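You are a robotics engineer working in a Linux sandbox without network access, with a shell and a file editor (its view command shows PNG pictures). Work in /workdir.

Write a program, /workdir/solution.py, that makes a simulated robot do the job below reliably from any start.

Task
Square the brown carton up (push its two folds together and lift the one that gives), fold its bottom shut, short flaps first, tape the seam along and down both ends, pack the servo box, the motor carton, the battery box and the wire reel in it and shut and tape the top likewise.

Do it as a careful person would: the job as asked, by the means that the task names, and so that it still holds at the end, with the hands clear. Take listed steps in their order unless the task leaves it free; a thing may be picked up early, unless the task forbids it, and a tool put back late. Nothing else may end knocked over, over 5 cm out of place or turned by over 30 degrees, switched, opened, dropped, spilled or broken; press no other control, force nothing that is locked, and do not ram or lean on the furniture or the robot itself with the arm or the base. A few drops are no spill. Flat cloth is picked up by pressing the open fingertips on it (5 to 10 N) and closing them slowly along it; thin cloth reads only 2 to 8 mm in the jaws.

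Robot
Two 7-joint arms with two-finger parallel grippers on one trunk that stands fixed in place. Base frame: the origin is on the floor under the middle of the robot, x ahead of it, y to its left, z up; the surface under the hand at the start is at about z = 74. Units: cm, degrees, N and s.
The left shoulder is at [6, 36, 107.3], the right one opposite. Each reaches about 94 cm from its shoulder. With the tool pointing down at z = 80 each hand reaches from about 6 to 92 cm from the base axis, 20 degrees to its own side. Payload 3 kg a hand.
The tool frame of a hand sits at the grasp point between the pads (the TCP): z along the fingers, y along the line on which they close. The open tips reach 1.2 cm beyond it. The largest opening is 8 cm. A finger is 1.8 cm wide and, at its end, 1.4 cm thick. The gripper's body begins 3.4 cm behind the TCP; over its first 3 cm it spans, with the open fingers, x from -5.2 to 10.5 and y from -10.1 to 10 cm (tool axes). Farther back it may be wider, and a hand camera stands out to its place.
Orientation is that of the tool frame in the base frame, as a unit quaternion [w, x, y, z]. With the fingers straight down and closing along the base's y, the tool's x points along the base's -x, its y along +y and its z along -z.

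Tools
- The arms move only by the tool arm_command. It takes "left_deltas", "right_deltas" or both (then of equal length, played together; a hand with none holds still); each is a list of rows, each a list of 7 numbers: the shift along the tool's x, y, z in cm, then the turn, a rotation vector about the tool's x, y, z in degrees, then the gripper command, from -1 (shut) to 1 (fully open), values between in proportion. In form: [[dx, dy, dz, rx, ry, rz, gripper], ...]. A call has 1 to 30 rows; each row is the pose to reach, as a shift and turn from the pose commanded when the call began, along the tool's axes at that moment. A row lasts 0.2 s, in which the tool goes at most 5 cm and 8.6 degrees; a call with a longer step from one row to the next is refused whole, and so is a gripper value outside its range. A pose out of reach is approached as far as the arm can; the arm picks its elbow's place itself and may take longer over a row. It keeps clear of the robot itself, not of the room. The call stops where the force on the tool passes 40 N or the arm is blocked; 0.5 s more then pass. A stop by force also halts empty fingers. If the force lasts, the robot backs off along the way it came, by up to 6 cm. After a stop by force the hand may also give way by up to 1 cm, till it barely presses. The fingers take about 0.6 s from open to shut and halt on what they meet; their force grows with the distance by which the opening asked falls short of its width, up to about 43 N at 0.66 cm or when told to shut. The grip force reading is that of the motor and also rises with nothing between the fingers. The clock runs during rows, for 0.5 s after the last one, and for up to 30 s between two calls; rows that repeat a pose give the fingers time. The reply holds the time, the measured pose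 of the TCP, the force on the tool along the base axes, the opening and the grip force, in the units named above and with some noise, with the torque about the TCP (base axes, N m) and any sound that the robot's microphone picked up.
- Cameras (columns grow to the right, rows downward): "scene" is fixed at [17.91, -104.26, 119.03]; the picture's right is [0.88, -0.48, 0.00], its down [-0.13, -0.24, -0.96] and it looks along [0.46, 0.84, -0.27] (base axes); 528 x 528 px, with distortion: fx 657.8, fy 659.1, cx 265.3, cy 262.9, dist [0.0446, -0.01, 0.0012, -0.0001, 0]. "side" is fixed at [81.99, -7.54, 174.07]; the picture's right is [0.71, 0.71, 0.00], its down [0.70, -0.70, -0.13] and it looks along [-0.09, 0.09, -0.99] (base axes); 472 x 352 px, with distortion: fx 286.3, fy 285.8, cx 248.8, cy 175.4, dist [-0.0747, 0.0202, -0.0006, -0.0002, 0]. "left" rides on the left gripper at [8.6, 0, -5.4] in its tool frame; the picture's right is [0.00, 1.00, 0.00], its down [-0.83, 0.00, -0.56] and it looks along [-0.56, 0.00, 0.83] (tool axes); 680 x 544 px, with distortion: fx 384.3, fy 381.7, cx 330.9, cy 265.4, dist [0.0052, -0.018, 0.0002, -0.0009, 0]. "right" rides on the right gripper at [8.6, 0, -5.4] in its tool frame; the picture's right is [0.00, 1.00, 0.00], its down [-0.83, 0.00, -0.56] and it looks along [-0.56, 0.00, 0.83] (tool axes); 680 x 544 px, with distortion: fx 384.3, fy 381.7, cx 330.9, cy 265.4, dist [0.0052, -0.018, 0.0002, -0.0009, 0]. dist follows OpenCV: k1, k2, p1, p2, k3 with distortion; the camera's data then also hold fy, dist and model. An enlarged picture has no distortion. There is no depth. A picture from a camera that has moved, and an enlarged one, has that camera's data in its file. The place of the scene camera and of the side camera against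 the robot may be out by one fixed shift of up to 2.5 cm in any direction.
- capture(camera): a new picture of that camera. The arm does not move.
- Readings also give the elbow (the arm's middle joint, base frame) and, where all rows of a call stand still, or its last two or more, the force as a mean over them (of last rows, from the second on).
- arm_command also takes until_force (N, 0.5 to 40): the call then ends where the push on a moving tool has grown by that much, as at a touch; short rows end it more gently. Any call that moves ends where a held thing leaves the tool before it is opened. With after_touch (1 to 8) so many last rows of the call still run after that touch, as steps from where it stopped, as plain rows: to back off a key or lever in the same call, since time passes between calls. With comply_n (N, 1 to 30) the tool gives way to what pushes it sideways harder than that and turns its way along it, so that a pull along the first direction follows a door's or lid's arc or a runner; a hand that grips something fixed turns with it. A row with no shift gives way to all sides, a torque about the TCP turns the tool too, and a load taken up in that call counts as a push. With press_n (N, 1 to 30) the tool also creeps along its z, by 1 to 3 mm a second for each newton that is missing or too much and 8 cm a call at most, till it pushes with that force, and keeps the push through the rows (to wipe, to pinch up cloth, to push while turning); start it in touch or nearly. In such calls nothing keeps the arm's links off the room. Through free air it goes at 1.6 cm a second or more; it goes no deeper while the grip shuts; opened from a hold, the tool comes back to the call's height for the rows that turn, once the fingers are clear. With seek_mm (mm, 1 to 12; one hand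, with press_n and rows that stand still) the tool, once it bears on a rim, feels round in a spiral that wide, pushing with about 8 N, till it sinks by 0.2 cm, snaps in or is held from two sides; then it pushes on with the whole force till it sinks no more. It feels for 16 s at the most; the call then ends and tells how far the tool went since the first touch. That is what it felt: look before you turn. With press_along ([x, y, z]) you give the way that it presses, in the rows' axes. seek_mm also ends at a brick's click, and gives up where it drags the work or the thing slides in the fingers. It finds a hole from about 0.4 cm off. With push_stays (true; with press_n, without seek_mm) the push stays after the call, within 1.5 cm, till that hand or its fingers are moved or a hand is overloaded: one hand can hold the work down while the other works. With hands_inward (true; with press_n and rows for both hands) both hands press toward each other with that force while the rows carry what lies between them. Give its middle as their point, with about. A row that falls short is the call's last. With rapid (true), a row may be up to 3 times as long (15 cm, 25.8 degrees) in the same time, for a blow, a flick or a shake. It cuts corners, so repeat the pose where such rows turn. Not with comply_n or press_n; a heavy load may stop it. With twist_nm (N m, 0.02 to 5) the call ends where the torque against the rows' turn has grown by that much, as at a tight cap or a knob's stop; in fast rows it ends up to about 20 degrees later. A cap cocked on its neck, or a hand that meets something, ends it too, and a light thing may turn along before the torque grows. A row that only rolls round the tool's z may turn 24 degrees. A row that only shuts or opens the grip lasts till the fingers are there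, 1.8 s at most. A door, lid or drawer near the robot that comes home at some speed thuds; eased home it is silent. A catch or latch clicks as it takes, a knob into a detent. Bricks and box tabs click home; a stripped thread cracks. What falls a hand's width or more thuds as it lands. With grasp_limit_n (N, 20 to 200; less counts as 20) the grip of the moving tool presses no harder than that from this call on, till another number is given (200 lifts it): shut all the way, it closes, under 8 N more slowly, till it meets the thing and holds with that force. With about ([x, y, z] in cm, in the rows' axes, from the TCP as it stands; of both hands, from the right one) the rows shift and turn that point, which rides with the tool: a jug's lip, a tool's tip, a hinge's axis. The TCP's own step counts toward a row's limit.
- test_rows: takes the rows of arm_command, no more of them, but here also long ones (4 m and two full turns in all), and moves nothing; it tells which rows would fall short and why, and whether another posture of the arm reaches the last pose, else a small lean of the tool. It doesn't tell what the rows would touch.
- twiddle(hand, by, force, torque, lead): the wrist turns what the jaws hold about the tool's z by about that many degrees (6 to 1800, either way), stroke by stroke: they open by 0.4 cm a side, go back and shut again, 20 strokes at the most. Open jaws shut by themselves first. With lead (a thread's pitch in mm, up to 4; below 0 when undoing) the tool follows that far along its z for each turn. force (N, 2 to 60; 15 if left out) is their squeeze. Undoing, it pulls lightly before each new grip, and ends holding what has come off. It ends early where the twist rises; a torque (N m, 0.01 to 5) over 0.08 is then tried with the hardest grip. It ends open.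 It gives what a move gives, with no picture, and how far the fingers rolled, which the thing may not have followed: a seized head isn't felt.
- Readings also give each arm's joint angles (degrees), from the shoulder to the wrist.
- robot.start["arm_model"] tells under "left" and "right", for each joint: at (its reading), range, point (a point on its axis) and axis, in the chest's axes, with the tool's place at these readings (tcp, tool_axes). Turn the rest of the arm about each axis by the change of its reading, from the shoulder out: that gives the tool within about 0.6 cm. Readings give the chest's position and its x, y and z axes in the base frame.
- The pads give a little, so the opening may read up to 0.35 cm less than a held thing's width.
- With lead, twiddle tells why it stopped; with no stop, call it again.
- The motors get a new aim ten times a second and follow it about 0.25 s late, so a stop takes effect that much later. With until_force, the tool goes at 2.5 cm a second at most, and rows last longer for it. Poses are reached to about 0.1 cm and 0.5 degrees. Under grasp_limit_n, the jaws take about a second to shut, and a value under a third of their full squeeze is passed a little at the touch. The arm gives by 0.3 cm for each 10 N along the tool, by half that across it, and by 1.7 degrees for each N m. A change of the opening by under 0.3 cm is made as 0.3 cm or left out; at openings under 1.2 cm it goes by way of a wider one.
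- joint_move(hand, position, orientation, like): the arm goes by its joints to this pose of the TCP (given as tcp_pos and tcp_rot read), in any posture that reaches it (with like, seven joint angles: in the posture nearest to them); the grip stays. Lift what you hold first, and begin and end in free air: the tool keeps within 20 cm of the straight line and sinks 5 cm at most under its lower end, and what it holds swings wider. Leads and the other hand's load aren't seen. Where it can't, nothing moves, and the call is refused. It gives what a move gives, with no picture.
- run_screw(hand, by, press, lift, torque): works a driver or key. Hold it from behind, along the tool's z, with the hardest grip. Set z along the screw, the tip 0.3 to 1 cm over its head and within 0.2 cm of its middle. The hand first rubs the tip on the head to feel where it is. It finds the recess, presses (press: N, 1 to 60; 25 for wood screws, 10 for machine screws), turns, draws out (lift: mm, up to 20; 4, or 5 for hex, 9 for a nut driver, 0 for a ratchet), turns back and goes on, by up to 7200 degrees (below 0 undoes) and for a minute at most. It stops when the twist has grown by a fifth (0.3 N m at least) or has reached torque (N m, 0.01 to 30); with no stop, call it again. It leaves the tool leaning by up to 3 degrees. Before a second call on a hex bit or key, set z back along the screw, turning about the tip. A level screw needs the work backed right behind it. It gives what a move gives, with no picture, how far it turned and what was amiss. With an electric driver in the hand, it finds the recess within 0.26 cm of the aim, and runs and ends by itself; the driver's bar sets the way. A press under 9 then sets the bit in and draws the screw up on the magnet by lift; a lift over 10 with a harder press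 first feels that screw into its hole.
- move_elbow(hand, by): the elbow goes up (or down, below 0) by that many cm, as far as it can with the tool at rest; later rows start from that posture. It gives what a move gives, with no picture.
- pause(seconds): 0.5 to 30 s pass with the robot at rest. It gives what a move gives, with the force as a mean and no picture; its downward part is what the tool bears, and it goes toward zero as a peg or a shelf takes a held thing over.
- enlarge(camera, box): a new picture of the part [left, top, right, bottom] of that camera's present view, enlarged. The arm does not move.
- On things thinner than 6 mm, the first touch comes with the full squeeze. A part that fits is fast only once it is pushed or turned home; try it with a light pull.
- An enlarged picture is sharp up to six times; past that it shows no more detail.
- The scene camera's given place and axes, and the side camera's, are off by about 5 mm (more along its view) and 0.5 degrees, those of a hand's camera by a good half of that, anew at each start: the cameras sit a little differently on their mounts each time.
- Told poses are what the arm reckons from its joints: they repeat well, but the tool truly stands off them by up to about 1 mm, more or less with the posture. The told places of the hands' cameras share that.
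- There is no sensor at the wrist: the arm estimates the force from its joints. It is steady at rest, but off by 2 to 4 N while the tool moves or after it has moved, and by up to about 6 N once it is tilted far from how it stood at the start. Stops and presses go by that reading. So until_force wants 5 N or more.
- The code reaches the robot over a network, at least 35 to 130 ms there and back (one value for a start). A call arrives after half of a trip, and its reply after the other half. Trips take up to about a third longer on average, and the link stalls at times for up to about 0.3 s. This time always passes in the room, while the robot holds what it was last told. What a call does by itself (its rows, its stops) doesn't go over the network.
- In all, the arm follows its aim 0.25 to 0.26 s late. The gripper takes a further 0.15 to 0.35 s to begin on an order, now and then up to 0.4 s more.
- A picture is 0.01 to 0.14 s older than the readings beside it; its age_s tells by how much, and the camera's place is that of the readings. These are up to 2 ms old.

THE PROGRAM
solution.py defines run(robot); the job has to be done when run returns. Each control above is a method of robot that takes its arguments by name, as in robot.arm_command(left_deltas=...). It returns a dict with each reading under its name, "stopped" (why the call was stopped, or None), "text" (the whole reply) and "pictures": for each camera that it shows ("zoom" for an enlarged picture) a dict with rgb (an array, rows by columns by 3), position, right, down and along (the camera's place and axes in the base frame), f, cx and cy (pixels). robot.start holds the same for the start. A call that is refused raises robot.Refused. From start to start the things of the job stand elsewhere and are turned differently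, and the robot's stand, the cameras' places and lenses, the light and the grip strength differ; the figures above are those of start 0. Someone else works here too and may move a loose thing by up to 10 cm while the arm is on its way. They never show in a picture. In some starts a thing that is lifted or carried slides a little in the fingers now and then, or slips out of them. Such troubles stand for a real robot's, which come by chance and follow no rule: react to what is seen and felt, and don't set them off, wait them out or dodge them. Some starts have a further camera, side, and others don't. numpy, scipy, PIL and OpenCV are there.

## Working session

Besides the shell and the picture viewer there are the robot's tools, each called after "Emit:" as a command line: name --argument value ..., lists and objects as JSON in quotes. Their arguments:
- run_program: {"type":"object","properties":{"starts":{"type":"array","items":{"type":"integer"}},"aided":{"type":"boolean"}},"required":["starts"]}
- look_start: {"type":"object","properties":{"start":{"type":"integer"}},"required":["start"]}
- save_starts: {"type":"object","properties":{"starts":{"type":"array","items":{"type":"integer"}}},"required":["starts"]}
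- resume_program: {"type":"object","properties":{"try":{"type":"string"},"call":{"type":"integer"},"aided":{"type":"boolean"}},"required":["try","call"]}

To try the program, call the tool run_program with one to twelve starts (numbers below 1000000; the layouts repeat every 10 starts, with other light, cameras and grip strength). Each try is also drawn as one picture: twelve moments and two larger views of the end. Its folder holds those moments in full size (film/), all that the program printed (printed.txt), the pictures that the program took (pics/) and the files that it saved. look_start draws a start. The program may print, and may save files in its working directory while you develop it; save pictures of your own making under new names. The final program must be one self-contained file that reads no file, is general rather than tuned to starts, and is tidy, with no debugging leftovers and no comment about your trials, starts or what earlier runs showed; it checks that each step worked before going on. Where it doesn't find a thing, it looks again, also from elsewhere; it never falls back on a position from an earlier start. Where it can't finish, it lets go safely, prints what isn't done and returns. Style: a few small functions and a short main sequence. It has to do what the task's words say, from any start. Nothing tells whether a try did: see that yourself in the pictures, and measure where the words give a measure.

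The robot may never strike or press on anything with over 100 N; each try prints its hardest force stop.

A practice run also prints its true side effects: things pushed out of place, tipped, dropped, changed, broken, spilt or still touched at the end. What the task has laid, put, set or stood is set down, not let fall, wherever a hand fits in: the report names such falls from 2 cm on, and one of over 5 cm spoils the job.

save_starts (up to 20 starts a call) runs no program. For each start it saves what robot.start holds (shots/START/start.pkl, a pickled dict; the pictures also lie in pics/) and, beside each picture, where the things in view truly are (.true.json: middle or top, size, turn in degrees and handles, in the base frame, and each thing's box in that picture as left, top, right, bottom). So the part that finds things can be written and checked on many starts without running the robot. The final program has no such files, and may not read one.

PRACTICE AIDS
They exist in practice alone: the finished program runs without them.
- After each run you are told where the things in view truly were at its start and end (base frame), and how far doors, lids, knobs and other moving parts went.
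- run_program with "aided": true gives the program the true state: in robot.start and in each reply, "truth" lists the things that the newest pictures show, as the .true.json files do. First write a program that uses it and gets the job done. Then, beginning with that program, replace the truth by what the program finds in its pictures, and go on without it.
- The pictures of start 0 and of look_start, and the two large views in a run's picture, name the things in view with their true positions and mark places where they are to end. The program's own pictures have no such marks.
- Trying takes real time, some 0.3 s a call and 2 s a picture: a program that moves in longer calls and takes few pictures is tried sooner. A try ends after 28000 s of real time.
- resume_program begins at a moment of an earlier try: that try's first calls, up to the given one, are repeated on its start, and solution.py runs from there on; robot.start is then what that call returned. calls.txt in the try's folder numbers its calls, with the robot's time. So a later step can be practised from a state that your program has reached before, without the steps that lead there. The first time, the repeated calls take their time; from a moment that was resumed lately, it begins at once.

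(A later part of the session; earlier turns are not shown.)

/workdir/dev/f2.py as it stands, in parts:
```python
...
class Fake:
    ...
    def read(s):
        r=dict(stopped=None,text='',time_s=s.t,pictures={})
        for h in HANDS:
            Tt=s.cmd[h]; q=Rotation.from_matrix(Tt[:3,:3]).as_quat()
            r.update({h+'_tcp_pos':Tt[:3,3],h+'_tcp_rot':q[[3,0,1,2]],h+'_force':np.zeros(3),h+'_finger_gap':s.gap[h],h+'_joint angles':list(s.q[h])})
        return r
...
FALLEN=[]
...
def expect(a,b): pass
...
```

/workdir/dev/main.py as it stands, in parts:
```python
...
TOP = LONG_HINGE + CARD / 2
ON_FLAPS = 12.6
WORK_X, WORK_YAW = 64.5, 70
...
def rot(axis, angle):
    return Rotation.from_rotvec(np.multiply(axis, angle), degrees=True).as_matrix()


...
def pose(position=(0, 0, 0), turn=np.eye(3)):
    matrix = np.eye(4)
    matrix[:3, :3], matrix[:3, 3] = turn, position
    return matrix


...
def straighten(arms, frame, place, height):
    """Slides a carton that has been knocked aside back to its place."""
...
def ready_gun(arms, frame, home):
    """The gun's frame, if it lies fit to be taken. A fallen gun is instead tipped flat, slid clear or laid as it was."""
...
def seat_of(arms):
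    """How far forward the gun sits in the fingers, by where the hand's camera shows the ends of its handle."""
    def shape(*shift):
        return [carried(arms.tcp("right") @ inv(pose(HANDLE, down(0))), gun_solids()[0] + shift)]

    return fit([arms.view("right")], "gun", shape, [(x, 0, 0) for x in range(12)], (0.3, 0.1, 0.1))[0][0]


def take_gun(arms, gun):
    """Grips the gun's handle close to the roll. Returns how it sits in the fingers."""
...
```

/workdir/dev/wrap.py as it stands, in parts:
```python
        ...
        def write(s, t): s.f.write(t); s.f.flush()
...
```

```bash
cd /workdir && sed -n 700,1100p dev/main.py
```

```text
    arms.both(*[rolled(share) for share in np.linspace(0, 1, 25)])
    arms.both(on_walls(end, 13, 7.2, 1.7), step=1.5)
    arms.both(on_walls(end, 13, 7.2), step=0.5)
    leave_walls(arms, end, place)
    find_standing(arms, place, TOP)
    return True


def straighten(arms, frame, place, height):
    """Slides a carton that has been knocked aside back to its place."""
    start, end = frame @ OVERTURNED, at_work(place, height) @ OVERTURNED
    rest(arms, place)
    arms.both(on_walls(start, 60, 18, 19))
    arms.swing("left")
    arms.both(on_walls(start, 13, 10, 0.2))
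    arms.both(*[on_walls(blend(start, end, share), 13, 7.2, 0.2) for share in np.linspace(0, 1, 7)], step=0.5)
    leave_walls(arms, end, place)


# ---------------------------------------------------------------- taping

def with_roller(frame, along, height, lean):
    """The right hand's pose that has the gun's roller over the seam's line, so high above the carton's top."""
    turn = rot(X, -lean) @ np.column_stack([-Z, -Y, -X])
    return frame @ placed((0, along, TOP + height), turn, ROLLER) @ pose(HANDLE, down(0))


def run_gun(arms, frame, *way, **options):
    """Moves the roller through (along, height, lean) points. Returns what is heard meanwhile."""
    arms.sounds.clear()
    arms.move("right", *[with_roller(frame, *point) for point in way], **options)
    expect(abs(arms.opening("right") - HANDLE_WIDTH) < 0.3, "the gun does not sit in the fingers")
    return list(arms.sounds)


def creep(arms, frame, start, towards):
    """Takes the roller in small steps from the start until the tape takes. Returns its place for a firm press."""
    for point in start + np.outer(np.arange(0, 2.7, 0.25), towards):
        if "rip" in run_gun(arms, frame, point, step=0.5):
            return point + 0.2 * np.array(towards)
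    raise Stuck("the tape does not take on the card")


def lay_tape(arms, frame):
    """Runs the gun up the far end, along the seam and down the near end, while the left hand holds the flaps."""
    def on_seam(height):
        return frame @ placed((0, 5, TOP + height), rot(X, -20) @ down(-90), TIP_EDGE)

    def on_side(across, height):
        return frame @ placed((across, 0, TOP + height), rot(Y, 40) @ down(180), TIP_EDGE)

    roll = partial(run_gun, arms, frame)
    arms.move("left", on_seam(10), gap=8)
    arms.swing("left")
    arms.move("left", on_seam(6))
    arms.move("left", on_seam(2.5), on_seam(-0.5), gap=(8, 6), step=1)
    roll((-14.5, -4.55, -22), step=2)
    far, _, _ = creep(arms, frame, (-13.55, -4.55, -22), (1, 0, 0))
    creep(arms, frame, (far, -1.5, -22), (1, 0, 0))
    roll((far - 0.3, 0, -22), (far - 0.3, 2, -22), (-10.3, 2, -22), step=0.5)
    _, top, _ = creep(arms, frame, (-10.3, 1.75, -22), (0, -1, 0))
    roll((-9.5, top, -22), (-7, top, -22), step=0.5)
    arms.move("left", on_seam(5), blend(on_seam(6), on_side(12, 6), 0.6), on_side(10, 5), on_side(5.5, 2))
    arms.move("left", on_side(5.5, -0.6), step=1)
    roll((-2, top, -12), (11, top, -8), (14.2, top, 0), step=1)
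    roll((14.2, 0.3, 60), (14.2, -1.6, 62), step=1, turn=5)
    near, _, _ = creep(arms, frame, (13.55, -1.6, 62), (-1, 0, 0))
    creep(arms, frame, (near, -4.15, 62), (-1, 0, 0))
    expect("snap" in roll((near + 0.2, -4.15, 38), step=0.5, turn=3), "the tape is not cut")
    roll((16, -4, 40), step=1)
    arms.move("left", on_side(5.5, 5), on_side(12, 10))
    roll((16, 0, 15))


def tape_contrast(arms, frame):
    """Looks from both ends at points along the strip: by how much their colour is stronger than the card beside them."""
    arms.both([frame @ pose((0, 16 * side, TOP + 13), down(-90 * side)) for side in SIDES], gap=8)
    line = [(LONG / 2 + CARD, TOP - depth) for depth in (4.5, 1.5)] + [(along, TOP) for along in (9, 6, 3, 0)]
    contrast = []
    for view, side in zip(map(arms.view, HANDS), SIDES):
        points = carried(frame, [[(across, side * along, z) for across in (-5.5, -1, 1, 5.5)] for along, z in line])
        strength = cv2.remap(cv2.blur(view.strength, (5, 5)), np.float32(view.pixels(points)), None, cv2.INTER_LINEAR)
        contrast.append(strength[:, 1:3].max(axis=1) - strength[:, ::3].mean(axis=1))
    return np.array(contrast)


def grip_handle(arms, hold, squeeze):
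    expect(not arms.move("right", hold, until_force=15), "the way to the gun's handle is blocked")
    arms.grip("right", 0, grasp_limit_n=squeeze)
    expect(abs(arms.opening("right") - HANDLE_WIDTH) < 0.3, "the gun's handle is not in the fingers")


def release_handle(arms, hold):
    arms.move("right", raised(hold, -0.2), until_force=8)
    arms.grip("right", 6)
    arms.move("right", raised(hold, 15))


def drag_gun(arms, frame, top, slide):
    """Presses on top of the gun's roll, with the camera away from the carton, and slides it."""
    local = carried(inv(frame), top)
    inward = frame[:3, :3] @ (np.clip(local, (-7, -11, 0), (7, 11, 0)) - local)
    press = placed(top, down(np.degrees(np.arctan2(inward[1], inward[0]))) @ rot(Y, -10), TIP)
    arms.move("right", raised(press, 18), gap=0)
    expect(arms.move("right", raised(press, -1), until_force=8), "the gun is not under the fingers")
    arms.move("right", pose(slide) @ arms.aim["right"], step=1, press_n=9)
    arms.move("right", raised(arms.aim["right"], 18))


def handle_arc(gun, face, yaw, lean=0):
    """The right hand's way as it raises the handle's end and the gun stays on its nose; it leans as it rises."""
    return [gun @ pose(NOSE + rot(Y, pitch) @ (HANDLE_END * (1, face, 1) - NOSE), rot(Y, -lean * pitch) @ down(yaw))
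            for pitch in range(0, 81, 10)]


def lay_home(arms, up, back):
    """Lifts a fallen gun by the handle's end till it hangs from a light grip, and lays it down along another arc."""
    arms.move("right", raised(up[0], 20), raised(up[0], 6), gap=6)
    grip_handle(arms, up[0], 20)
    halfway = pose((up[-1][:3, 3] + back[-1][:3, 3]) / 2, down(60))
    arms.move("right", *up, *[raised(hand, 6) for hand in (up[-1], halfway, back[-1])], *back[:0:-1], step=2, turn=5)
    release_handle(arms, back[0])


def ready_gun(arms, frame, home):
    """The gun's frame, if it lies fit to be taken. A fallen gun is instead tipped flat, slid clear or laid as it was."""
    gun, face = find_gun(arms)
    hub, (distance, angle) = carried(gun, HUB * (1, face, 1)), apart(gun, home)
    slide = (WORK_X + 2, frame[1, 3] - 39, hub[2]) - hub
    if face > 0 and angle < 40 and (distance < 5 or gun[0, 3] < 86 and gun[1, 3] < frame[1, 3] - 23):
        return gun
    if face == 0:
        drag_gun(arms, frame, hub + ROLL_RADIUS * Z, gun[:3, 1] * np.copysign(6, slide @ gun[:3, 1]))
    elif norm(slide) > 4.5:
        drag_gun(arms, frame, hub, slide)
    else:
        turned = not -60 < yaw_of(gun) < 120
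        lay_home(arms, handle_arc(gun, face, 180 * turned), handle_arc(home, 1, 180 * (turned != (face < 0)), 0.6))


def seat_of(arms):
    """How far forward the gun sits in the fingers, by where the hand's camera shows the ends of its handle."""
    def shape(*shift):
        return [carried(arms.tcp("right") @ inv(pose(HANDLE, down(0))), gun_solids()[0] + shift)]

    return fit([arms.view("right")], "gun", shape, [(x, 0, 0) for x in range(12)], (0.3, 0.1, 0.1))[0][0]


def take_gun(arms, gun):
    """Grips the gun's handle close to the roll. Returns how it sits in the fingers."""
    hold = gun @ pose(HANDLE, down(0))
    arms.move("right", raised(hold, 14), raised(hold, 7), gap=6)
    expect(norm(shift_of(arms, ["right"], "gun", gun_solids(), gun)) < 1, "the tape gun has been moved")
    grip_handle(arms, hold, 200)
    return seat_of(arms)


def nose_low(gun, slid=0):
    """The right hand's way as it raises the handle and draws the gun back; lifted level, the gun would sag in the grip."""
    end, hold = (min(WORK_X - gun[0, 3], 0), 0, 0.3), pose(HANDLE - slid * X, down(0))
    return [pose(np.multiply(end, share)) @ gun @ placed(NOSE, rot(Y, 36 * share), NOSE) @ hold
            for share in np.linspace(0, 1, 7)]


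def lay_gun(arms, home, seat):
    """Lays the gun down at its home, allowing for how far it has slid from its seat."""
    way = nose_low(home, max(0, seat_of(arms) - seat))
    arms.move("right", *way[:0:-1])
    release_handle(arms, way[0])


def tape(arms, place, height, home):
    """Tapes the upper seam."""
    carton = find_standing(arms, place, height)
    if max(carton.longs) > 56 and tape_contrast(arms, carton.frame).min() > 0.08:
        return True
    rest(arms, place)
    gun = ready_gun(arms, carton.frame, home)
    if gun is None:
        return None
    if any(apart(carton.frame, at_work(place, height)) > (3.5, 5)):
        return straighten(arms, carton.frame, place, height)
    upended = pose((74, -38, TABLE + 31), with_roller(carton.frame, 0, 0, 0)[:3, :3])
    far = with_roller(carton.frame, -16, -4, -22)
    over, seat = raised(far, upended[2, 3] - far[2, 3]), take_gun(arms, gun)
    try:
        arms.move("right", *nose_low(gun), upended, over @ pose(-15 * Z), over)
        expect(seat_of(arms) - seat < 0.7, "the gun has slid in the fingers")
        arms.move("right", far)
        lay_tape(arms, carton.frame)
    finally:
        if arms.opening("right") > 1:
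            above = raised(arms.aim["right"], 8)
            arms.move("right", above, raised(upended, above[2, 3] - upended[2, 3]), upended)
            lay_gun(arms, home, seat)


def put_gun_back(arms, place, height, home):
    """Sees to it that the gun lies where it was, also if it fell on its way back."""
    gun = ready_gun(arms, find_standing(arms, place, height).frame, home)
    if gun is None:
        return None
    if all(apart(gun, home) < (4, 20)):
        return True
    seat = take_gun(arms, gun)
    arms.move("right", *nose_low(gun))
    lay_gun(arms, home, seat)


# ---------------------------------------------------------------- packing

def grasps(part, frame, size):
    """The left hand's poses on a part, the best first, each with its opening and how far it is off the part's middle."""
    out = frame[:3, 3] - SHOULDER["left"]
    bearing = np.degrees(np.arctan2(out[1], out[0]))
    least = bearing + np.interp(norm(out[:2]), (60, 68), (-135, -185))
    along = bearing - 90 if size[0] == size[1] else yaw_of(frame)
    for quarter, room, off in ((0, 2.2, 0), (1, 1.4, 0), (0, 1.2, 1.3), (0, 1.2, -1.3)):
        top = pose(frame[:3, 3] + (size[2] + 0.1) * Z, down(least + (along + 90 * quarter - least) % 180))
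        yield in_reach("left", top @ pose(off * X, rot(Y, part.grip_tilt))), size[1 - quarter] + room, off


def take_part(arms, part):
    """Grips a part where its neighbours leave room. Returns the hand's pose there and the part's corners in its frame."""
    frame, size = find_part(arms, part)
    arms.swing("left")
    for grasp, gap, off in grasps(part, frame, size):
        arms.move("left", raised(grasp, 12), raised(grasp, 5), gap=gap)
        expect(norm(shift_of(arms, ["left"], part.colour, part_solids(size), frame)) < 0.75, f"the {part.name} has been moved")
        if not arms.move("left", grasp, until_force=8):
            arms.grip("left", 0, grasp_limit_n=20)
            expect(arms.opening("left") > 2.5, f"the {part.name} is not in the fingers")
            return grasp, block(size, (-off, 0, size[2] / 2 - 0.3)) @ rot(Y, np.degrees(np.arcsin(grasp[2, 0])))
        arms.move("left", raised(grasp, 12), pose(raised(grasp, 12)[:3, 3], down(-75)))
    raise Stuck(f"the way to the {part.name} is blocked")


def set_down(arms, goal):
    """Lowers the left hand's part until it bears, and lets go."""
    arms.move("left", raised(goal, -3.5), until_force=6)
    arms.grip("left", arms.opening("left") + 1.5)


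def pack(arms, place, part):
    """Puts a part in its place in the carton, flush with a long wall."""
    def off_bed(outward, height):
        return pose(carton.frame[:3, :3] @ (side * outward, 0, height)) @ bed

    carton, side = find_standing(arms, place, TOP), np.sign(part.edge)
    if any(len(view.blob(part.colour, carton.frame[:3, 3], 10)) > 150 for view in carton.views):
        return True
    grasp, held = take_part(arms, part)
    turn = down(90 + 90 * side) @ rot(Y, part.tilt)
    corners = held @ turn.T
    bed = carton.frame @ pose((part.edge - side * np.max(side * corners[:, 0]), 0, part.bed - TOP - corners[:, 2].min()), turn)
    aside = pose(carton.frame[:3, 3] + (-4, 26, 20), down(-60))
    arms.move("left", raised(grasp, 10), aside, off_bed(-2, 18))
    if arms.move("left", off_bed(-1.5, 4.8), off_bed(0.3, 4.5), off_bed(0, 4), until_force=10):
        arms.move("left", off_bed(-2, 18), aside, raised(grasp, 10), raised(grasp, 3))
        set_down(arms, grasp)
        raise Stuck("the way into the carton is blocked")
    set_down(arms, bed)
    arms.move("left", off_bed(-1, 5), off_bed(-2, 18), step=2)


# ---------------------------------------------------------------- the job

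def lift_clear(arms, hand):
    """Lets go and takes a hand back and up. Tells whether it got there."""
    arms.aim[hand] = arms.tcp(hand)
    back = arms.aim[hand] @ pose(-2 * Z)
    with suppress(Stuck):
        arms.grip(hand, arms.opening(hand) + 2)
        arms.move(hand, back, raised(back, max(0, TABLE + 36 - back[2, 3])), step=2)
        return True
    return False


def withdraw(arms):
    """Takes the hands up and apart; one that is hemmed in waits for the other."""
    for clear, hand, side in sorted(((lift_clear(arms, hand), hand, side) for hand, side in zip(HANDS, SIDES)), reverse=True):
        if not clear:
            lift_clear(arms, hand)
        with suppress(Stuck):
            arms.settle(hand, pose((56, 30 * side, TABLE + 42), down(-45 * side)), POSTURE[hand])


def carry_out(arms, name, step, *details):
    """Repeats a step until it reports what it has seen done."""
    for _ in range(TRIES):
        try:
            result = step(arms, *details)
            if result is not None:
                return result
        except Stuck as trouble:
            print(f"{name}: {trouble}")
            withdraw(arms)
    raise Stuck(name)


def plan(place, gun):
    """The steps in their order: a name, a function and what it is given."""
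    return [("bring the carton within reach", bring, place),
            ("square the carton up", square_up, place),
            ("stand it bottom up", stand_up, place),
            ("fold the bottom shut", fold_shut, place, ON_FLAPS),
            ("tape the bottom", tape, place, ON_FLAPS, gun),
            ("put the tape gun aside", put_gun_back, place, ON_FLAPS, gun),
            ("turn the carton over", turn_over, place),
            ("spread the long top flaps", spread_longs, place),
            ("spread the short top flaps", spread_shorts, place),
            *[(f"pack the {part.name}", pack, place, part) for part in PARTS],
            ("fold the top shut", fold_shut, place, TOP),
            ("tape the top", tape, place, TOP, gun),
            ("put the tape gun back", put_gun_back, place, TOP, gun)]


def run(robot):
    arms, steps = Arms(robot), [("the whole job",)]
    try:
        steps = plan(*carry_out(arms, "find the tape gun and the parts", survey))
        while steps:
            carry_out(arms, *steps[0])
            steps.pop(0)
        print("Done: the carton is packed and taped.")
    except Stuck:
        withdraw(arms)
        print("Not done:", "; ".join(name for name, *_ in steps))
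```

```bash
cd /workdir && cat dev/f2.py; cat dev/wrap.py; cat dev/mk2.sh; cat dev/x8.py
```

```text
"""kinematic dry run of dev/main.py with clearance checks: f2.py LAYOUT [verbose]"""
import sys, json, glob, pickle, inspect
sys.path.insert(0,'/workdir/dev')
import numpy as np, kin
from kin import fk, jac, err, LIM
src=open('/workdir/dev/main.py').read()
for a in sys.argv[3:]:
    o,n=a.split('=>'); assert o in src,o; src=src.replace(o,n)
src=''.join(l for l in src.splitlines(True) if not l.strip().startswith(('print("TOP','print("OFFSET')))
exec(compile(src,'main','exec'))
np.set_printoptions(precision=1,suppress=True,linewidth=200)
S=int(sys.argv[1]); V=int(sys.argv[2]) if len(sys.argv)>2 else 0
GUNS=[(76.7,-40.8,-14),(70.7,-36.1,4),(74.7,-38,7),(73.1,-32,2),(73.5,-27.1,3),(72.1,-34,0),(84.1,-39.3,-17),(71.8,-39.1,0),(77.7,-36.6,-11),(69.1,-43.7,-6)]
T={}
for f in glob.glob(f'/workdir/shots/{S}/pics/*.true.json')+glob.glob(f'/workdir/shots/{S+10}/pics/*.true.json'):
    d=json.load(open(f)); T.update({t['name']:t for t in (d if isinstance(d,list) else d['things'])})
FR={p.name:pose(T[p.name]['centre'],rot(Z,T[p.name]['yaw'])) for p in PARTS}
G=pose((*GUNS[S][:2],76.9),rot(Z,GUNS[S][2]))
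tc=np.mean([F[:3,3] for F in FR.values()],0)
TRAY=pose((tc[0],tc[1],74.6),rot(Z,T['wire reel']['yaw']))
def sbox(F,size):
    I=inv(F)
    def f(P):
        q=np.abs(carried(I,P))-np.array(size)/2; return norm(np.maximum(q,0),axis=1)+np.minimum(q.max(1),0)
    return f
def scyl(F,r,h):
    I=inv(F)
    def f(P):
        p=carried(I,P); q=np.column_stack([norm(p[:,:2],axis=1)-r,np.abs(p[:,2])-h/2]); return norm(np.maximum(q,0),axis=1)+np.minimum(q.max(1),0)
    return f
OBS={'table':sbox(pose((85,0,72.5)),(68,150,3)),'wall':lambda P:(50 if S in (6,9) else 55)-P[:,1],'tray':sbox(TRAY,(20,24,1.2)),
     'handle':sbox(G@pose((-8.8,-1.85,0)),(13,2.1,3.1)),'roll':scyl(G@pose((3.7,.85,.25)),5.35,5.3),
     'board':sbox(pose((99,-10,86),rot(Y,27)),(.5,50,27)),**{p.name:sbox(FR[p.name],p.size) for p in PARTS}}
def grid(x,y,z,n=(3,3,3)): return np.array([(a,b,c) for a in np.linspace(*x,n[0]) for b in np.linspace(*y,n[1]) for c in np.linspace(*z,n[2])])
BODY=np.vstack([grid((-2,2),(-10.1,10.1),(-3.6,-3.6),(2,11,1)),grid((-2.6,2.6),(-10.1,10.1),(-10,-10),(2,11,1)),grid((-5.2,-2.9),(-3,3),(-8.3,-4.7),(2,3,2)),grid((7.5,11),(-1.4,1.4),(-8.5,-5),(2,2,2))])
def cloud(h,q,gap):
    Tt,pts,ax=fk(h,q)
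    fing=np.vstack([grid((-.9,.9),(s*gap/2,s*(gap/2+1.6)),(-1,1.1),(2,2,2)) for s in (1,-1)])
    P=[carried(Tt,BODY),carried(Tt,[(0,0,z) for z in np.linspace(-14,-26,5)]),np.linspace(pts[3],pts[5],8),np.linspace(pts[5],pts[6],3)]
    R=np.concatenate([np.zeros(len(P[0])),np.full(5,4.6),np.full(8,6.),np.full(3,5.5)])
    return np.vstack(P),R,carried(Tt,fing),pts
import os
PN=['body']*44+['box']*12+['cam']*8+[f'wrist{i}' for i in range(5)]+[f'fore{i}' for i in range(8)]+[f'j6_{i}' for i in range(3)]
def follow_ik(h,q,Gl):
    q=np.array(q,float)
    for i in range(30):
        Tt,pts,ax=fk(h,q); J=jac(Tt,pts,ax); e=err(Tt,Gl)
        if np.abs(e).max()<2e-4 and i: break
        e=e*min(1,.05/max(np.abs(e).max(),1e-9))
        q=np.clip(q+np.degrees(J.T@np.linalg.solve(J@J.T+1e-4*np.eye(6),e)),LIM[:,0],LIM[:,1])
    return q
def where():
    f=[x for x in inspect.stack() if x.filename=='main' and x.function not in ('call','play','follow','both','move','grip','<genexpr>','settle','run_gun','swing')][0]
    return f'{f.function}:{f.lineno}'
class Fake:
    class Refused(Exception): pass
    def __init__(s):
        s.start=pickle.load(open(f'/workdir/shots/{S}/start.pkl','rb'))
        s.q={h:np.array(s.start[h+'_joint angles'],float) for h in HANDS}; s.gap={h:8. for h in HANDS}; s.t=0
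        s.cmd={h:fk(h,s.q[h])[0] for h in HANDS}; s.start=s.read()
    def read(s):
        r=dict(stopped=None,text='',time_s=s.t,pictures={})
        for h in HANDS:
            Tt=s.cmd[h]; q=Rotation.from_matrix(Tt[:3,:3]).as_quat()
            r.update({h+'_tcp_pos':Tt[:3,3],h+'_tcp_rot':q[[3,0,1,2]],h+'_force':np.zeros(3),h+'_finger_gap':s.gap[h],h+'_joint angles':list(s.q[h])})
        return r
    def arm_command(s,**kw):
        hs=[h for h in HANDS if h+'_deltas' in kw]; base=dict(s.cmd); bad={}
        def flag(k,v,lim,info=''):
            if v<lim and v<bad.get(k,(99,))[0]: bad[k]=(round(float(v),1),info)
        w=where()
        for i in range(len(kw[hs[0]+'_deltas'])):
            for h in hs:
                r=kw[h+'_deltas'][i]; s.cmd[h]=base[h]@pose(r[:3],rot(r[3:6],1)); s.q[h]=follow_ik(h,s.q[h],s.cmd[h]); s.gap[h]=(r[6]+1)*4
            C={h:cloud(h,s.q[h],s.gap[h]) for h in HANDS}
            for h in hs:
                P,R,F,pts=C[h]; d=apart(fk(h,s.q[h])[0],s.cmd[h])
                flag(h[0]+' ELBOW',-pts[3][1],-38); flag(h[0]+' LIMIT',kin.margin(s.q[h]),4,s.q[h].round()); flag(h[0]+' MISS',-(d[0]+d[1]/5),-.3); flag(h[0]+' J6',s.q[h][5],8)
                for n,f in OBS.items():
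                    flag(f'{h[0]} {n}',(f(P)-R).min(),1.2 if n not in('wall','board') else 3,int(np.argmin(f(P)-R)))
                    if n!='table' and not w.startswith(('tape','pack','take','pick','put')): flag(f'{h[0]} finger {n}',f(F).min(),1)
            a,b=C['left'],C['right']
            D=norm(a[0][:,None]-b[0][None],axis=2)-a[1][:,None]-b[1][None]; flag('arms',D.min(),float(os.environ.get('AM',3)),tuple(PN[k] for k in np.unravel_index(D.argmin(),D.shape)))
        if bad or V>1: print('   ',w,*[f'{k} {v[0]} {v[1]};' for k,v in bad.items()],*([f'{h[0]}{s.cmd[h][:3,3]} q{s.q[h].round()}' for h in hs] if V else []))
        s.t+=.2*(i+1)+.5
        return s.read()
    def joint_move(s,hand,position,orientation,like=None):
        Gl=pose(position,Rotation.from_quat(np.array(orientation)[[1,2,3,0]]).as_matrix())
        q0=s.q[hand]; s.q[hand],e,_=kin.ik(hand,Gl,like,200); s.cmd[hand]=Gl; s.t+=2
        if V>1 or e>.3: print('    settle',hand,q0.round(),s.q[hand].round(),round(e,1))
        return s.read()
    def pause(s,seconds): s.t+=seconds; return s.read()
t=T['brown carton']; FLAT=pose((*t['centre'][:2],74),rot(Z,t['yaw']+90))@pose(-7.5*Y)
ly=[0]
def find_lying(arms,place):
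    rest(arms,place); ly[0]+=1
    return Carton(FLAT if ly[0]==1 else pose(place-3*X),2 if ly[0]<4 else 88,0,0,[])
STATE={'shorts':0,'longs':0}
class FV:
    def blob(s,*a): return [0]*1000 if STATE.get('in') else []
def find_standing(arms,place,height):
    rest(arms,place); return Carton(pose(place+height*Z,rot(Z,WORK_YAW)),90,STATE['shorts'],[STATE['longs']]*2,[FV()])
def find_thing(arms,hand,name,colour,solids,spots,distance):
    F=(G if hand=='right' else FR[name]).copy(); F[2,3]=74; way=solids[0][0]
    if hand=='right' and FALLEN: F,way=FALLEN.pop(0)
    arms.move(hand,viewpoint(hand,np.array([*spots[0],76.5]),45,17),gap=8); arms.move(hand,viewpoint(hand,F[:3,3]+2.5*Z,distance,17)); return F,way
FALLEN=[]
def shift_of(arms,hands,colour,*a):
    if where().startswith('take_part'): [OBS.pop(p.name,0) for p in PARTS if p.colour==colour]
    return np.zeros(2)
def creep(arms,frame,start,towards):
    p=start+np.multiply(towards,1.8 if towards[0] else .9); arms.move('right',with_roller(frame,*p)); return p
def expect(a,b): pass
def tape_contrast(arms,frame): arms.both([frame @ pose((0, 16 * side, TOP + 13), down(-90 * side)) for side in SIDES], gap=8); return np.zeros(1)
arms=Arms(Fake()); place,gun=survey(arms); print('LAYOUT',S,'place',place)
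import os
if os.environ.get('FALL'):
    del OBS['handle'],OBS['roll']
    fr=pose(place+TOP*Z,rot(Z,WORK_YAW))
    for x,y in ((0,0),):
      for yaw in range(-180,180,45):
        for face in (1,-1):
            print('FALL',x,y,yaw,face); rest(arms,place); FALLEN[:]=[(pose((88,-30,74),rot(Z,yaw)),0),(pose((84,-30,74),rot(Z,yaw)),-1),(placed((66.5,place[1]-39,74),rot(Z,yaw),HUB*(1,face,0)),face)]
            take_gun(arms,fr,gun)
    sys.exit()
for step,args,state in [(bring,(),{}),(bring,(),{}),(square_up,(),{}),(stand_up,(),{}),(fold_shut,(ON_FLAPS,),{}),(tape,(ON_FLAPS,gun),{}),(turn_over,(),{}),(spread_longs,(),{}),(spread_shorts,(),{}),
    *[(pack,(p,),{}) for p in PARTS],(fold_shut,(TOP,),{'longs':-70,'shorts':-28}),(tape,(TOP,gun),{})]:
    STATE.update(state); step(arms,place,*args)
print('time',round(arms.robot.t))

# ================================================================ DEV WRAPPER
import os, sys, pickle, inspect, time
np.set_printoptions(precision=2, suppress=True, linewidth=200)
_call = Arms.call
_N = [0]
def _where():
    skip = ('call', '_logged', '_where', 'play', 'follow', 'both', 'move', 'grip', '<genexpr>', '<listcomp>', 'settle', 'run_gun', 'view', 'creep', 'swing', 'grip_handle', 'release_handle')
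    f = sys._getframe(1)
    while f.f_code.co_name in skip: f = f.f_back
    return f'{f.f_code.co_name}:{f.f_lineno}'
def _logged(self, control, **kw):
    _N[0] += 1
    r = _call(self, control, **kw)
    if control in ('capture', 'enlarge'): return r
    hs = [h for h in HANDS if h + '_deltas' in kw or kw.get('hand') == h] or HANDS
    extra = [l for l in ('stopped', 'heard') if r.get(l)]
    words = [w for w in ('out of reach', 'leant', 'left the', 'slid', 'slipp', 'fell short') if w in r['text']]
    print(f"  #{_N[0]} t{r['time_s']:.0f} {_where()} {control if control != 'arm_command' else ''}",
          *[f"{h[0]}{np.round(r[h + '_tcp_pos'], 1)} F{np.round(r[h + '_force']).astype(int)} g{r[h + '_finger_gap']}" + (f" G{r[h + '_gripper_force']:.0f}" if r[h + '_gripper_force'] > 5 else '') for h in hs], *([f"ELBOW {r['left_elbow'][1]}"] if r['left_elbow'][1] > 39.5 else []),
          *[f'{k}={r[k]}' for k in extra], *(['TEXT:', [l for l in r['text'].split('\n') if any(w in l for w in words)]] if words else []))
    return r
Arms.call = _logged
def _truth(arms):
    if 'truth' not in arms.robot.start: return {}
    r = arms.call('capture', camera='scene')
    return {t['name']: t for t in r.get('truth', [])}
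_fit = fit
_K = [0]
def fit(views, colour, shape, guesses, steps):
    t = time.process_time()
    numbers, overlap = _fit(views, colour, shape, guesses, steps)
    _K[0] += 1
    print(f'  fit{_K[0]} {colour} {numbers} overlap {overlap:.3f} ({time.process_time() - t:.1f}s)')
    tiles = []
    for v in views:
        im = v.rgb.copy()
        for m, c in ((np.uint8(v.mask(colour)), (0, 255, 255)), (v.outline(shape(*numbers)), (255, 0, 255))):
            cv2.drawContours(im, cv2.findContours(m, cv2.RETR_LIST, cv2.CHAIN_APPROX_NONE)[0], -1, c, 1)
        tiles.append(im)
    cv2.imwrite(f'fit{_K[0]:03d}.jpg', np.hstack(tiles)[..., ::-1])
    return numbers, overlap
_vinit = View.__init__
def _vi(self, picture, offset):
    _vinit(self, picture, offset)
    lens = np.array([[picture["f"], 0, picture["cx"]], [0, picture.get("fy", picture["f"]), picture["cy"]], [0, 0, 1]])
    self.rgb = cv2.undistort(picture["rgb"], lens, np.array(picture.get("dist", np.zeros(5))))
View.__init__ = _vi
_fs, _fl, _ft = find_standing, find_lying, find_thing
def _walls(T):
    ks = ['brown carton' + k for k in ('', ' back wall', ' left wall', ' right wall')]
    if not all(k in T for k in ks): return None
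    w = np.array([T[k]['centre'] for k in ks]); d = w[2] - w[3]; e = w[0] - w[1]
    return w.mean(0), d, e
def find_standing(arms, *a, **k):
    c = _fs(arms, *a, **k); w = _walls(_truth(arms))
    if w:
        yaw = (np.degrees(np.arctan2(w[1][1], w[1][0])) - 90 - yaw_of(c.frame) + 90) % 180 - 90
        print('   ERR standing', c.frame[:3, :3].T @ (c.frame[:3, 3] - w[0]), f'yaw {-yaw:.1f} true corner {np.degrees(np.arccos(w[1] @ w[2] / norm(w[1]) / norm(w[2]))):.1f}')
    return c
def find_lying(arms, *a, **k):
    c = _fl(arms, *a, **k); T = _truth(arms); w = _walls(T)
    if w: print('   ERR lying', (c.frame[:3, 3] - w[0])[:2], f"yaw {yaw_of(c.frame) - T['brown carton']['yaw'] - 90:.1f} true corner {np.degrees(np.arccos(abs(w[1] @ w[2]) / norm(w[1]) / norm(w[2]))):.1f} z {w[0][2]:.2f}")
    return c
def find_thing(arms, hand, name, *a, **k):
    f, way = _ft(arms, hand, name, *a, **k); T = _truth(arms); t = T.get(name) or T.get('red ' + name)
    print('   FOUND', name, way, f[:2, 3], f'{yaw_of(f):.0f}')
    if t: print('   ERR', name, f[:3, :3].T @ (f[:3, 3] - t['centre']), f"yaw {(yaw_of(f) - t['yaw'] + 90) % 180 - 90:.1f} tilt {t.get('tilt')}")
    return f, way
_cr, _ca, _tc, _co = creep, calibrate, tape_contrast, carry_out
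def creep(arms, frame, start, towards):
    p = _cr(arms, frame, start, towards); print('   CREEP', np.array(start), '->', p); return p
def calibrate(arms, hand, *a):
    _ca(arms, hand, *a); print('   OFFSET', hand, arms.camera_offset[hand])
def tape_contrast(*a):
    c = _tc(*a); print('   CONTRAST', *c); return c
def carry_out(arms, name, *a):
    print('==', name); return _co(arms, name, *a)

def _held(arms, hand):
    T = _truth(arms)
    for n in ['red tape gun'] + [p.name for p in PARTS]:
        if n in T and norm(np.array(T[n]['centre']) - arms.tcp(hand)[:3, 3]) < 8:
            print('   HELD', n, carried(inv(arms.tcp(hand)), T[n]['centre']), 'yaw', T[n].get('yaw'), 'tilt', T[n].get('tilt'))
_lt, _sd = lay_tape, set_down
def lay_tape(arms, *a):
    _held(arms, 'right'); _lt(arms, *a); _held(arms, 'right')
def set_down(arms, *a):
    _held(arms, 'left'); _sd(arms, *a)
_seen = {}
_tr = _truth
def _truth(arms):
    T = _tr(arms)
    for n in ['red tape gun', 'spares tray', 'teal t-shirt'] + [p.name for p in PARTS]:
        if n in T:
            c = np.array(T[n]['centre'])
            if n in _seen and norm(c - _seen[n]) > .7: print('   MOVED', n, _seen[n], '->', c, T[n].get('yaw'), T[n].get('tilt'))
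            _seen[n] = c
    return T
# keep the reply short: details go to a file
_run0 = run
def run(robot):
    out = sys.stdout
    class Tee:
        f = open('detail.txt', 'w')
        def write(s, t): s.f.write(t); s.f.flush()
        def flush(s): pass
    sys.stdout = Tee()
    try: _run0(robot)
    finally:
        sys.stdout = out
        L = [l for l in open("detail.txt") if not l.startswith(("  ", "==", "CONTRAST", "TOP", "OFFSET"))]
        print(''.join(L)[-700:])
#!/bin/bash
# dev/mk2.sh [try call]
cd /workdir
R=None; [ -n "$1" ] && R="('$1', $2)"
{ cat dev/main.py dev/wrap.py $EXTRA; echo "RESUME = $R"; cat dev/harness.py; } > solution.py
python3 -m py_compile solution.py

def tape(arms, place, height, home):
    rng = np.random.default_rng(int(abs(place[1] * 1000 + home[0, 3] * 100)))
    for k in range(7):
        frame = find_standing(arms, place, height).frame
        for attempt in range(3):
            try:
                gun = take_gun(arms, frame, home); print(f'take {k} ok after {attempt} retries, t={arms.now["time_s"]:.0f} carton {frame[:2, 3].round()} {yaw_of(frame):.0f}'); break
            except Stuck as e:
                print(f'take {k}: {e}'); withdraw(arms); frame = find_standing(arms, place, height).frame
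        else: raise KeyboardInterrupt
        far = with_roller(frame, -16, -4, -22)
        upended = pose((74, -38, TABLE + 26), with_roller(frame, 0, 0, 0)[:3, :3])
        low = nose_low(gun)
        way = [low[-1], upended, raised(far, 3) @ pose(-15 * Z), far]
        s = rng.uniform(0.3, 2.3); i = int(s)
        arms.move("right", *low, *way[:i + 1], blend(way[i], way[i + 1], s - i))
        _held(arms, 'right')
        arms.grip("right", 5); arms.call('pause', seconds=1.5)
        print(f'drop {k} at {s:.2f}')
        withdraw(arms)
    raise KeyboardInterrupt
_run1 = run
def run(robot):
    try: _run1(robot)
    except KeyboardInterrupt: pass
```

```bash
cd /workdir && python3 - <<'E'
s=open('dev/f2.py').read()
s=s.replace("def expect(a,b): pass","def expect(a,b): pass\ndef seat_of(arms): return 0.6")
s=s.replace("            take_gun(arms,fr,gun)\n","            while FALLEN: ready_gun(arms,fr,gun)\n")
s=s.replace("if not w.startswith","if not w.startswith")
s=s.replace("(tape,(ON_FLAPS,gun),{}),","(tape,(ON_FLAPS,gun),{}),(put_gun_back,(ON_FLAPS,gun),{}),")
s=s.replace("(tape,(TOP,gun),{})]:","(tape,(TOP,gun),{}),(put_gun_back,(TOP,gun),{})]:")
s=s.replace("for step,args,state in [(bring","""if os.environ.get('STR'):
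    for h in (ON_FLAPS,TOP):
      for dx,dy,da in ((0,4,9),(4,0,-9),(-4,2,0),(0,-4,20),(3,3,-20),(6,6,0)):
        print('STR',h,dx,dy,da); straighten(arms,pose(place+(dx,dy,h),rot(Z,WORK_YAW+da)),place,h)
    sys.exit()
for step,args,state in [(bring""")
open('dev/f2.py','w').write(s)
E
(for L in 0 1 2 3 4; do python3 dev/f2.py $L > tmp/dry$L.txt 2>&1; done &  for L in 5 6 7 8 9; do python3 dev/f2.py $L > tmp/dry$L.txt 2>&1; done; wait)
for L in 0 1 2 3 4 5 6 7 8 9; do grep -E 'LAYOUT|LIMIT|MISS|J6|Error|error|Trace|settle|leave_walls|lay_gun|tape:|time' tmp/dry$L.txt | cut -c1-190; done
```

```text
LAYOUT 0 place [ 64.5 -14.8  74. ]
    tape:886 r roll 0.7 6;
    tape:886 r roll 0.7 6;
time 588
LAYOUT 1 place [64.5 -6.  74. ]
    tape:886 r roll 0.7 7;
    tape:886 r roll 0.7 7;
time 577
LAYOUT 2 place [64.5 -6.  74. ]
    tape:886 r roll 0.7 7;
    tape:886 r roll 0.7 7;
time 579
LAYOUT 3 place [64.5 -2.5 74. ]
    tape:886 r roll 0.7 7;
    tape:886 r roll 0.7 7;
time 583
LAYOUT 4 place [64.5 -1.4 74. ]
    tape:886 r roll 0.7 6;
    tape:886 r roll 0.7 6;
time 585
LAYOUT 5 place [64.5 -4.  74. ]
    tape:886 r roll 0.7 7;
    tape:886 r roll 0.7 7;
time 581
LAYOUT 6 place [64.5 -6.  74. ]
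    tape:886 r roll 0.7 6;
    tape:886 r roll 0.7 6;
time 581
LAYOUT 7 place [64.5 -6.  74. ]
    tape:886 r roll 0.7 7;
    tape:886 r roll 0.7 7;
time 578
LAYOUT 8 place [64.5 -9.6 74. ]
    tape:886 r roll 0.7 6;
    tape:886 r roll 0.7 6;
time 586
LAYOUT 9 place [64.5 -6.  74. ]
    tape:886 r roll 0.7 7;
    tape:886 r roll 0.7 7;
time 587
```

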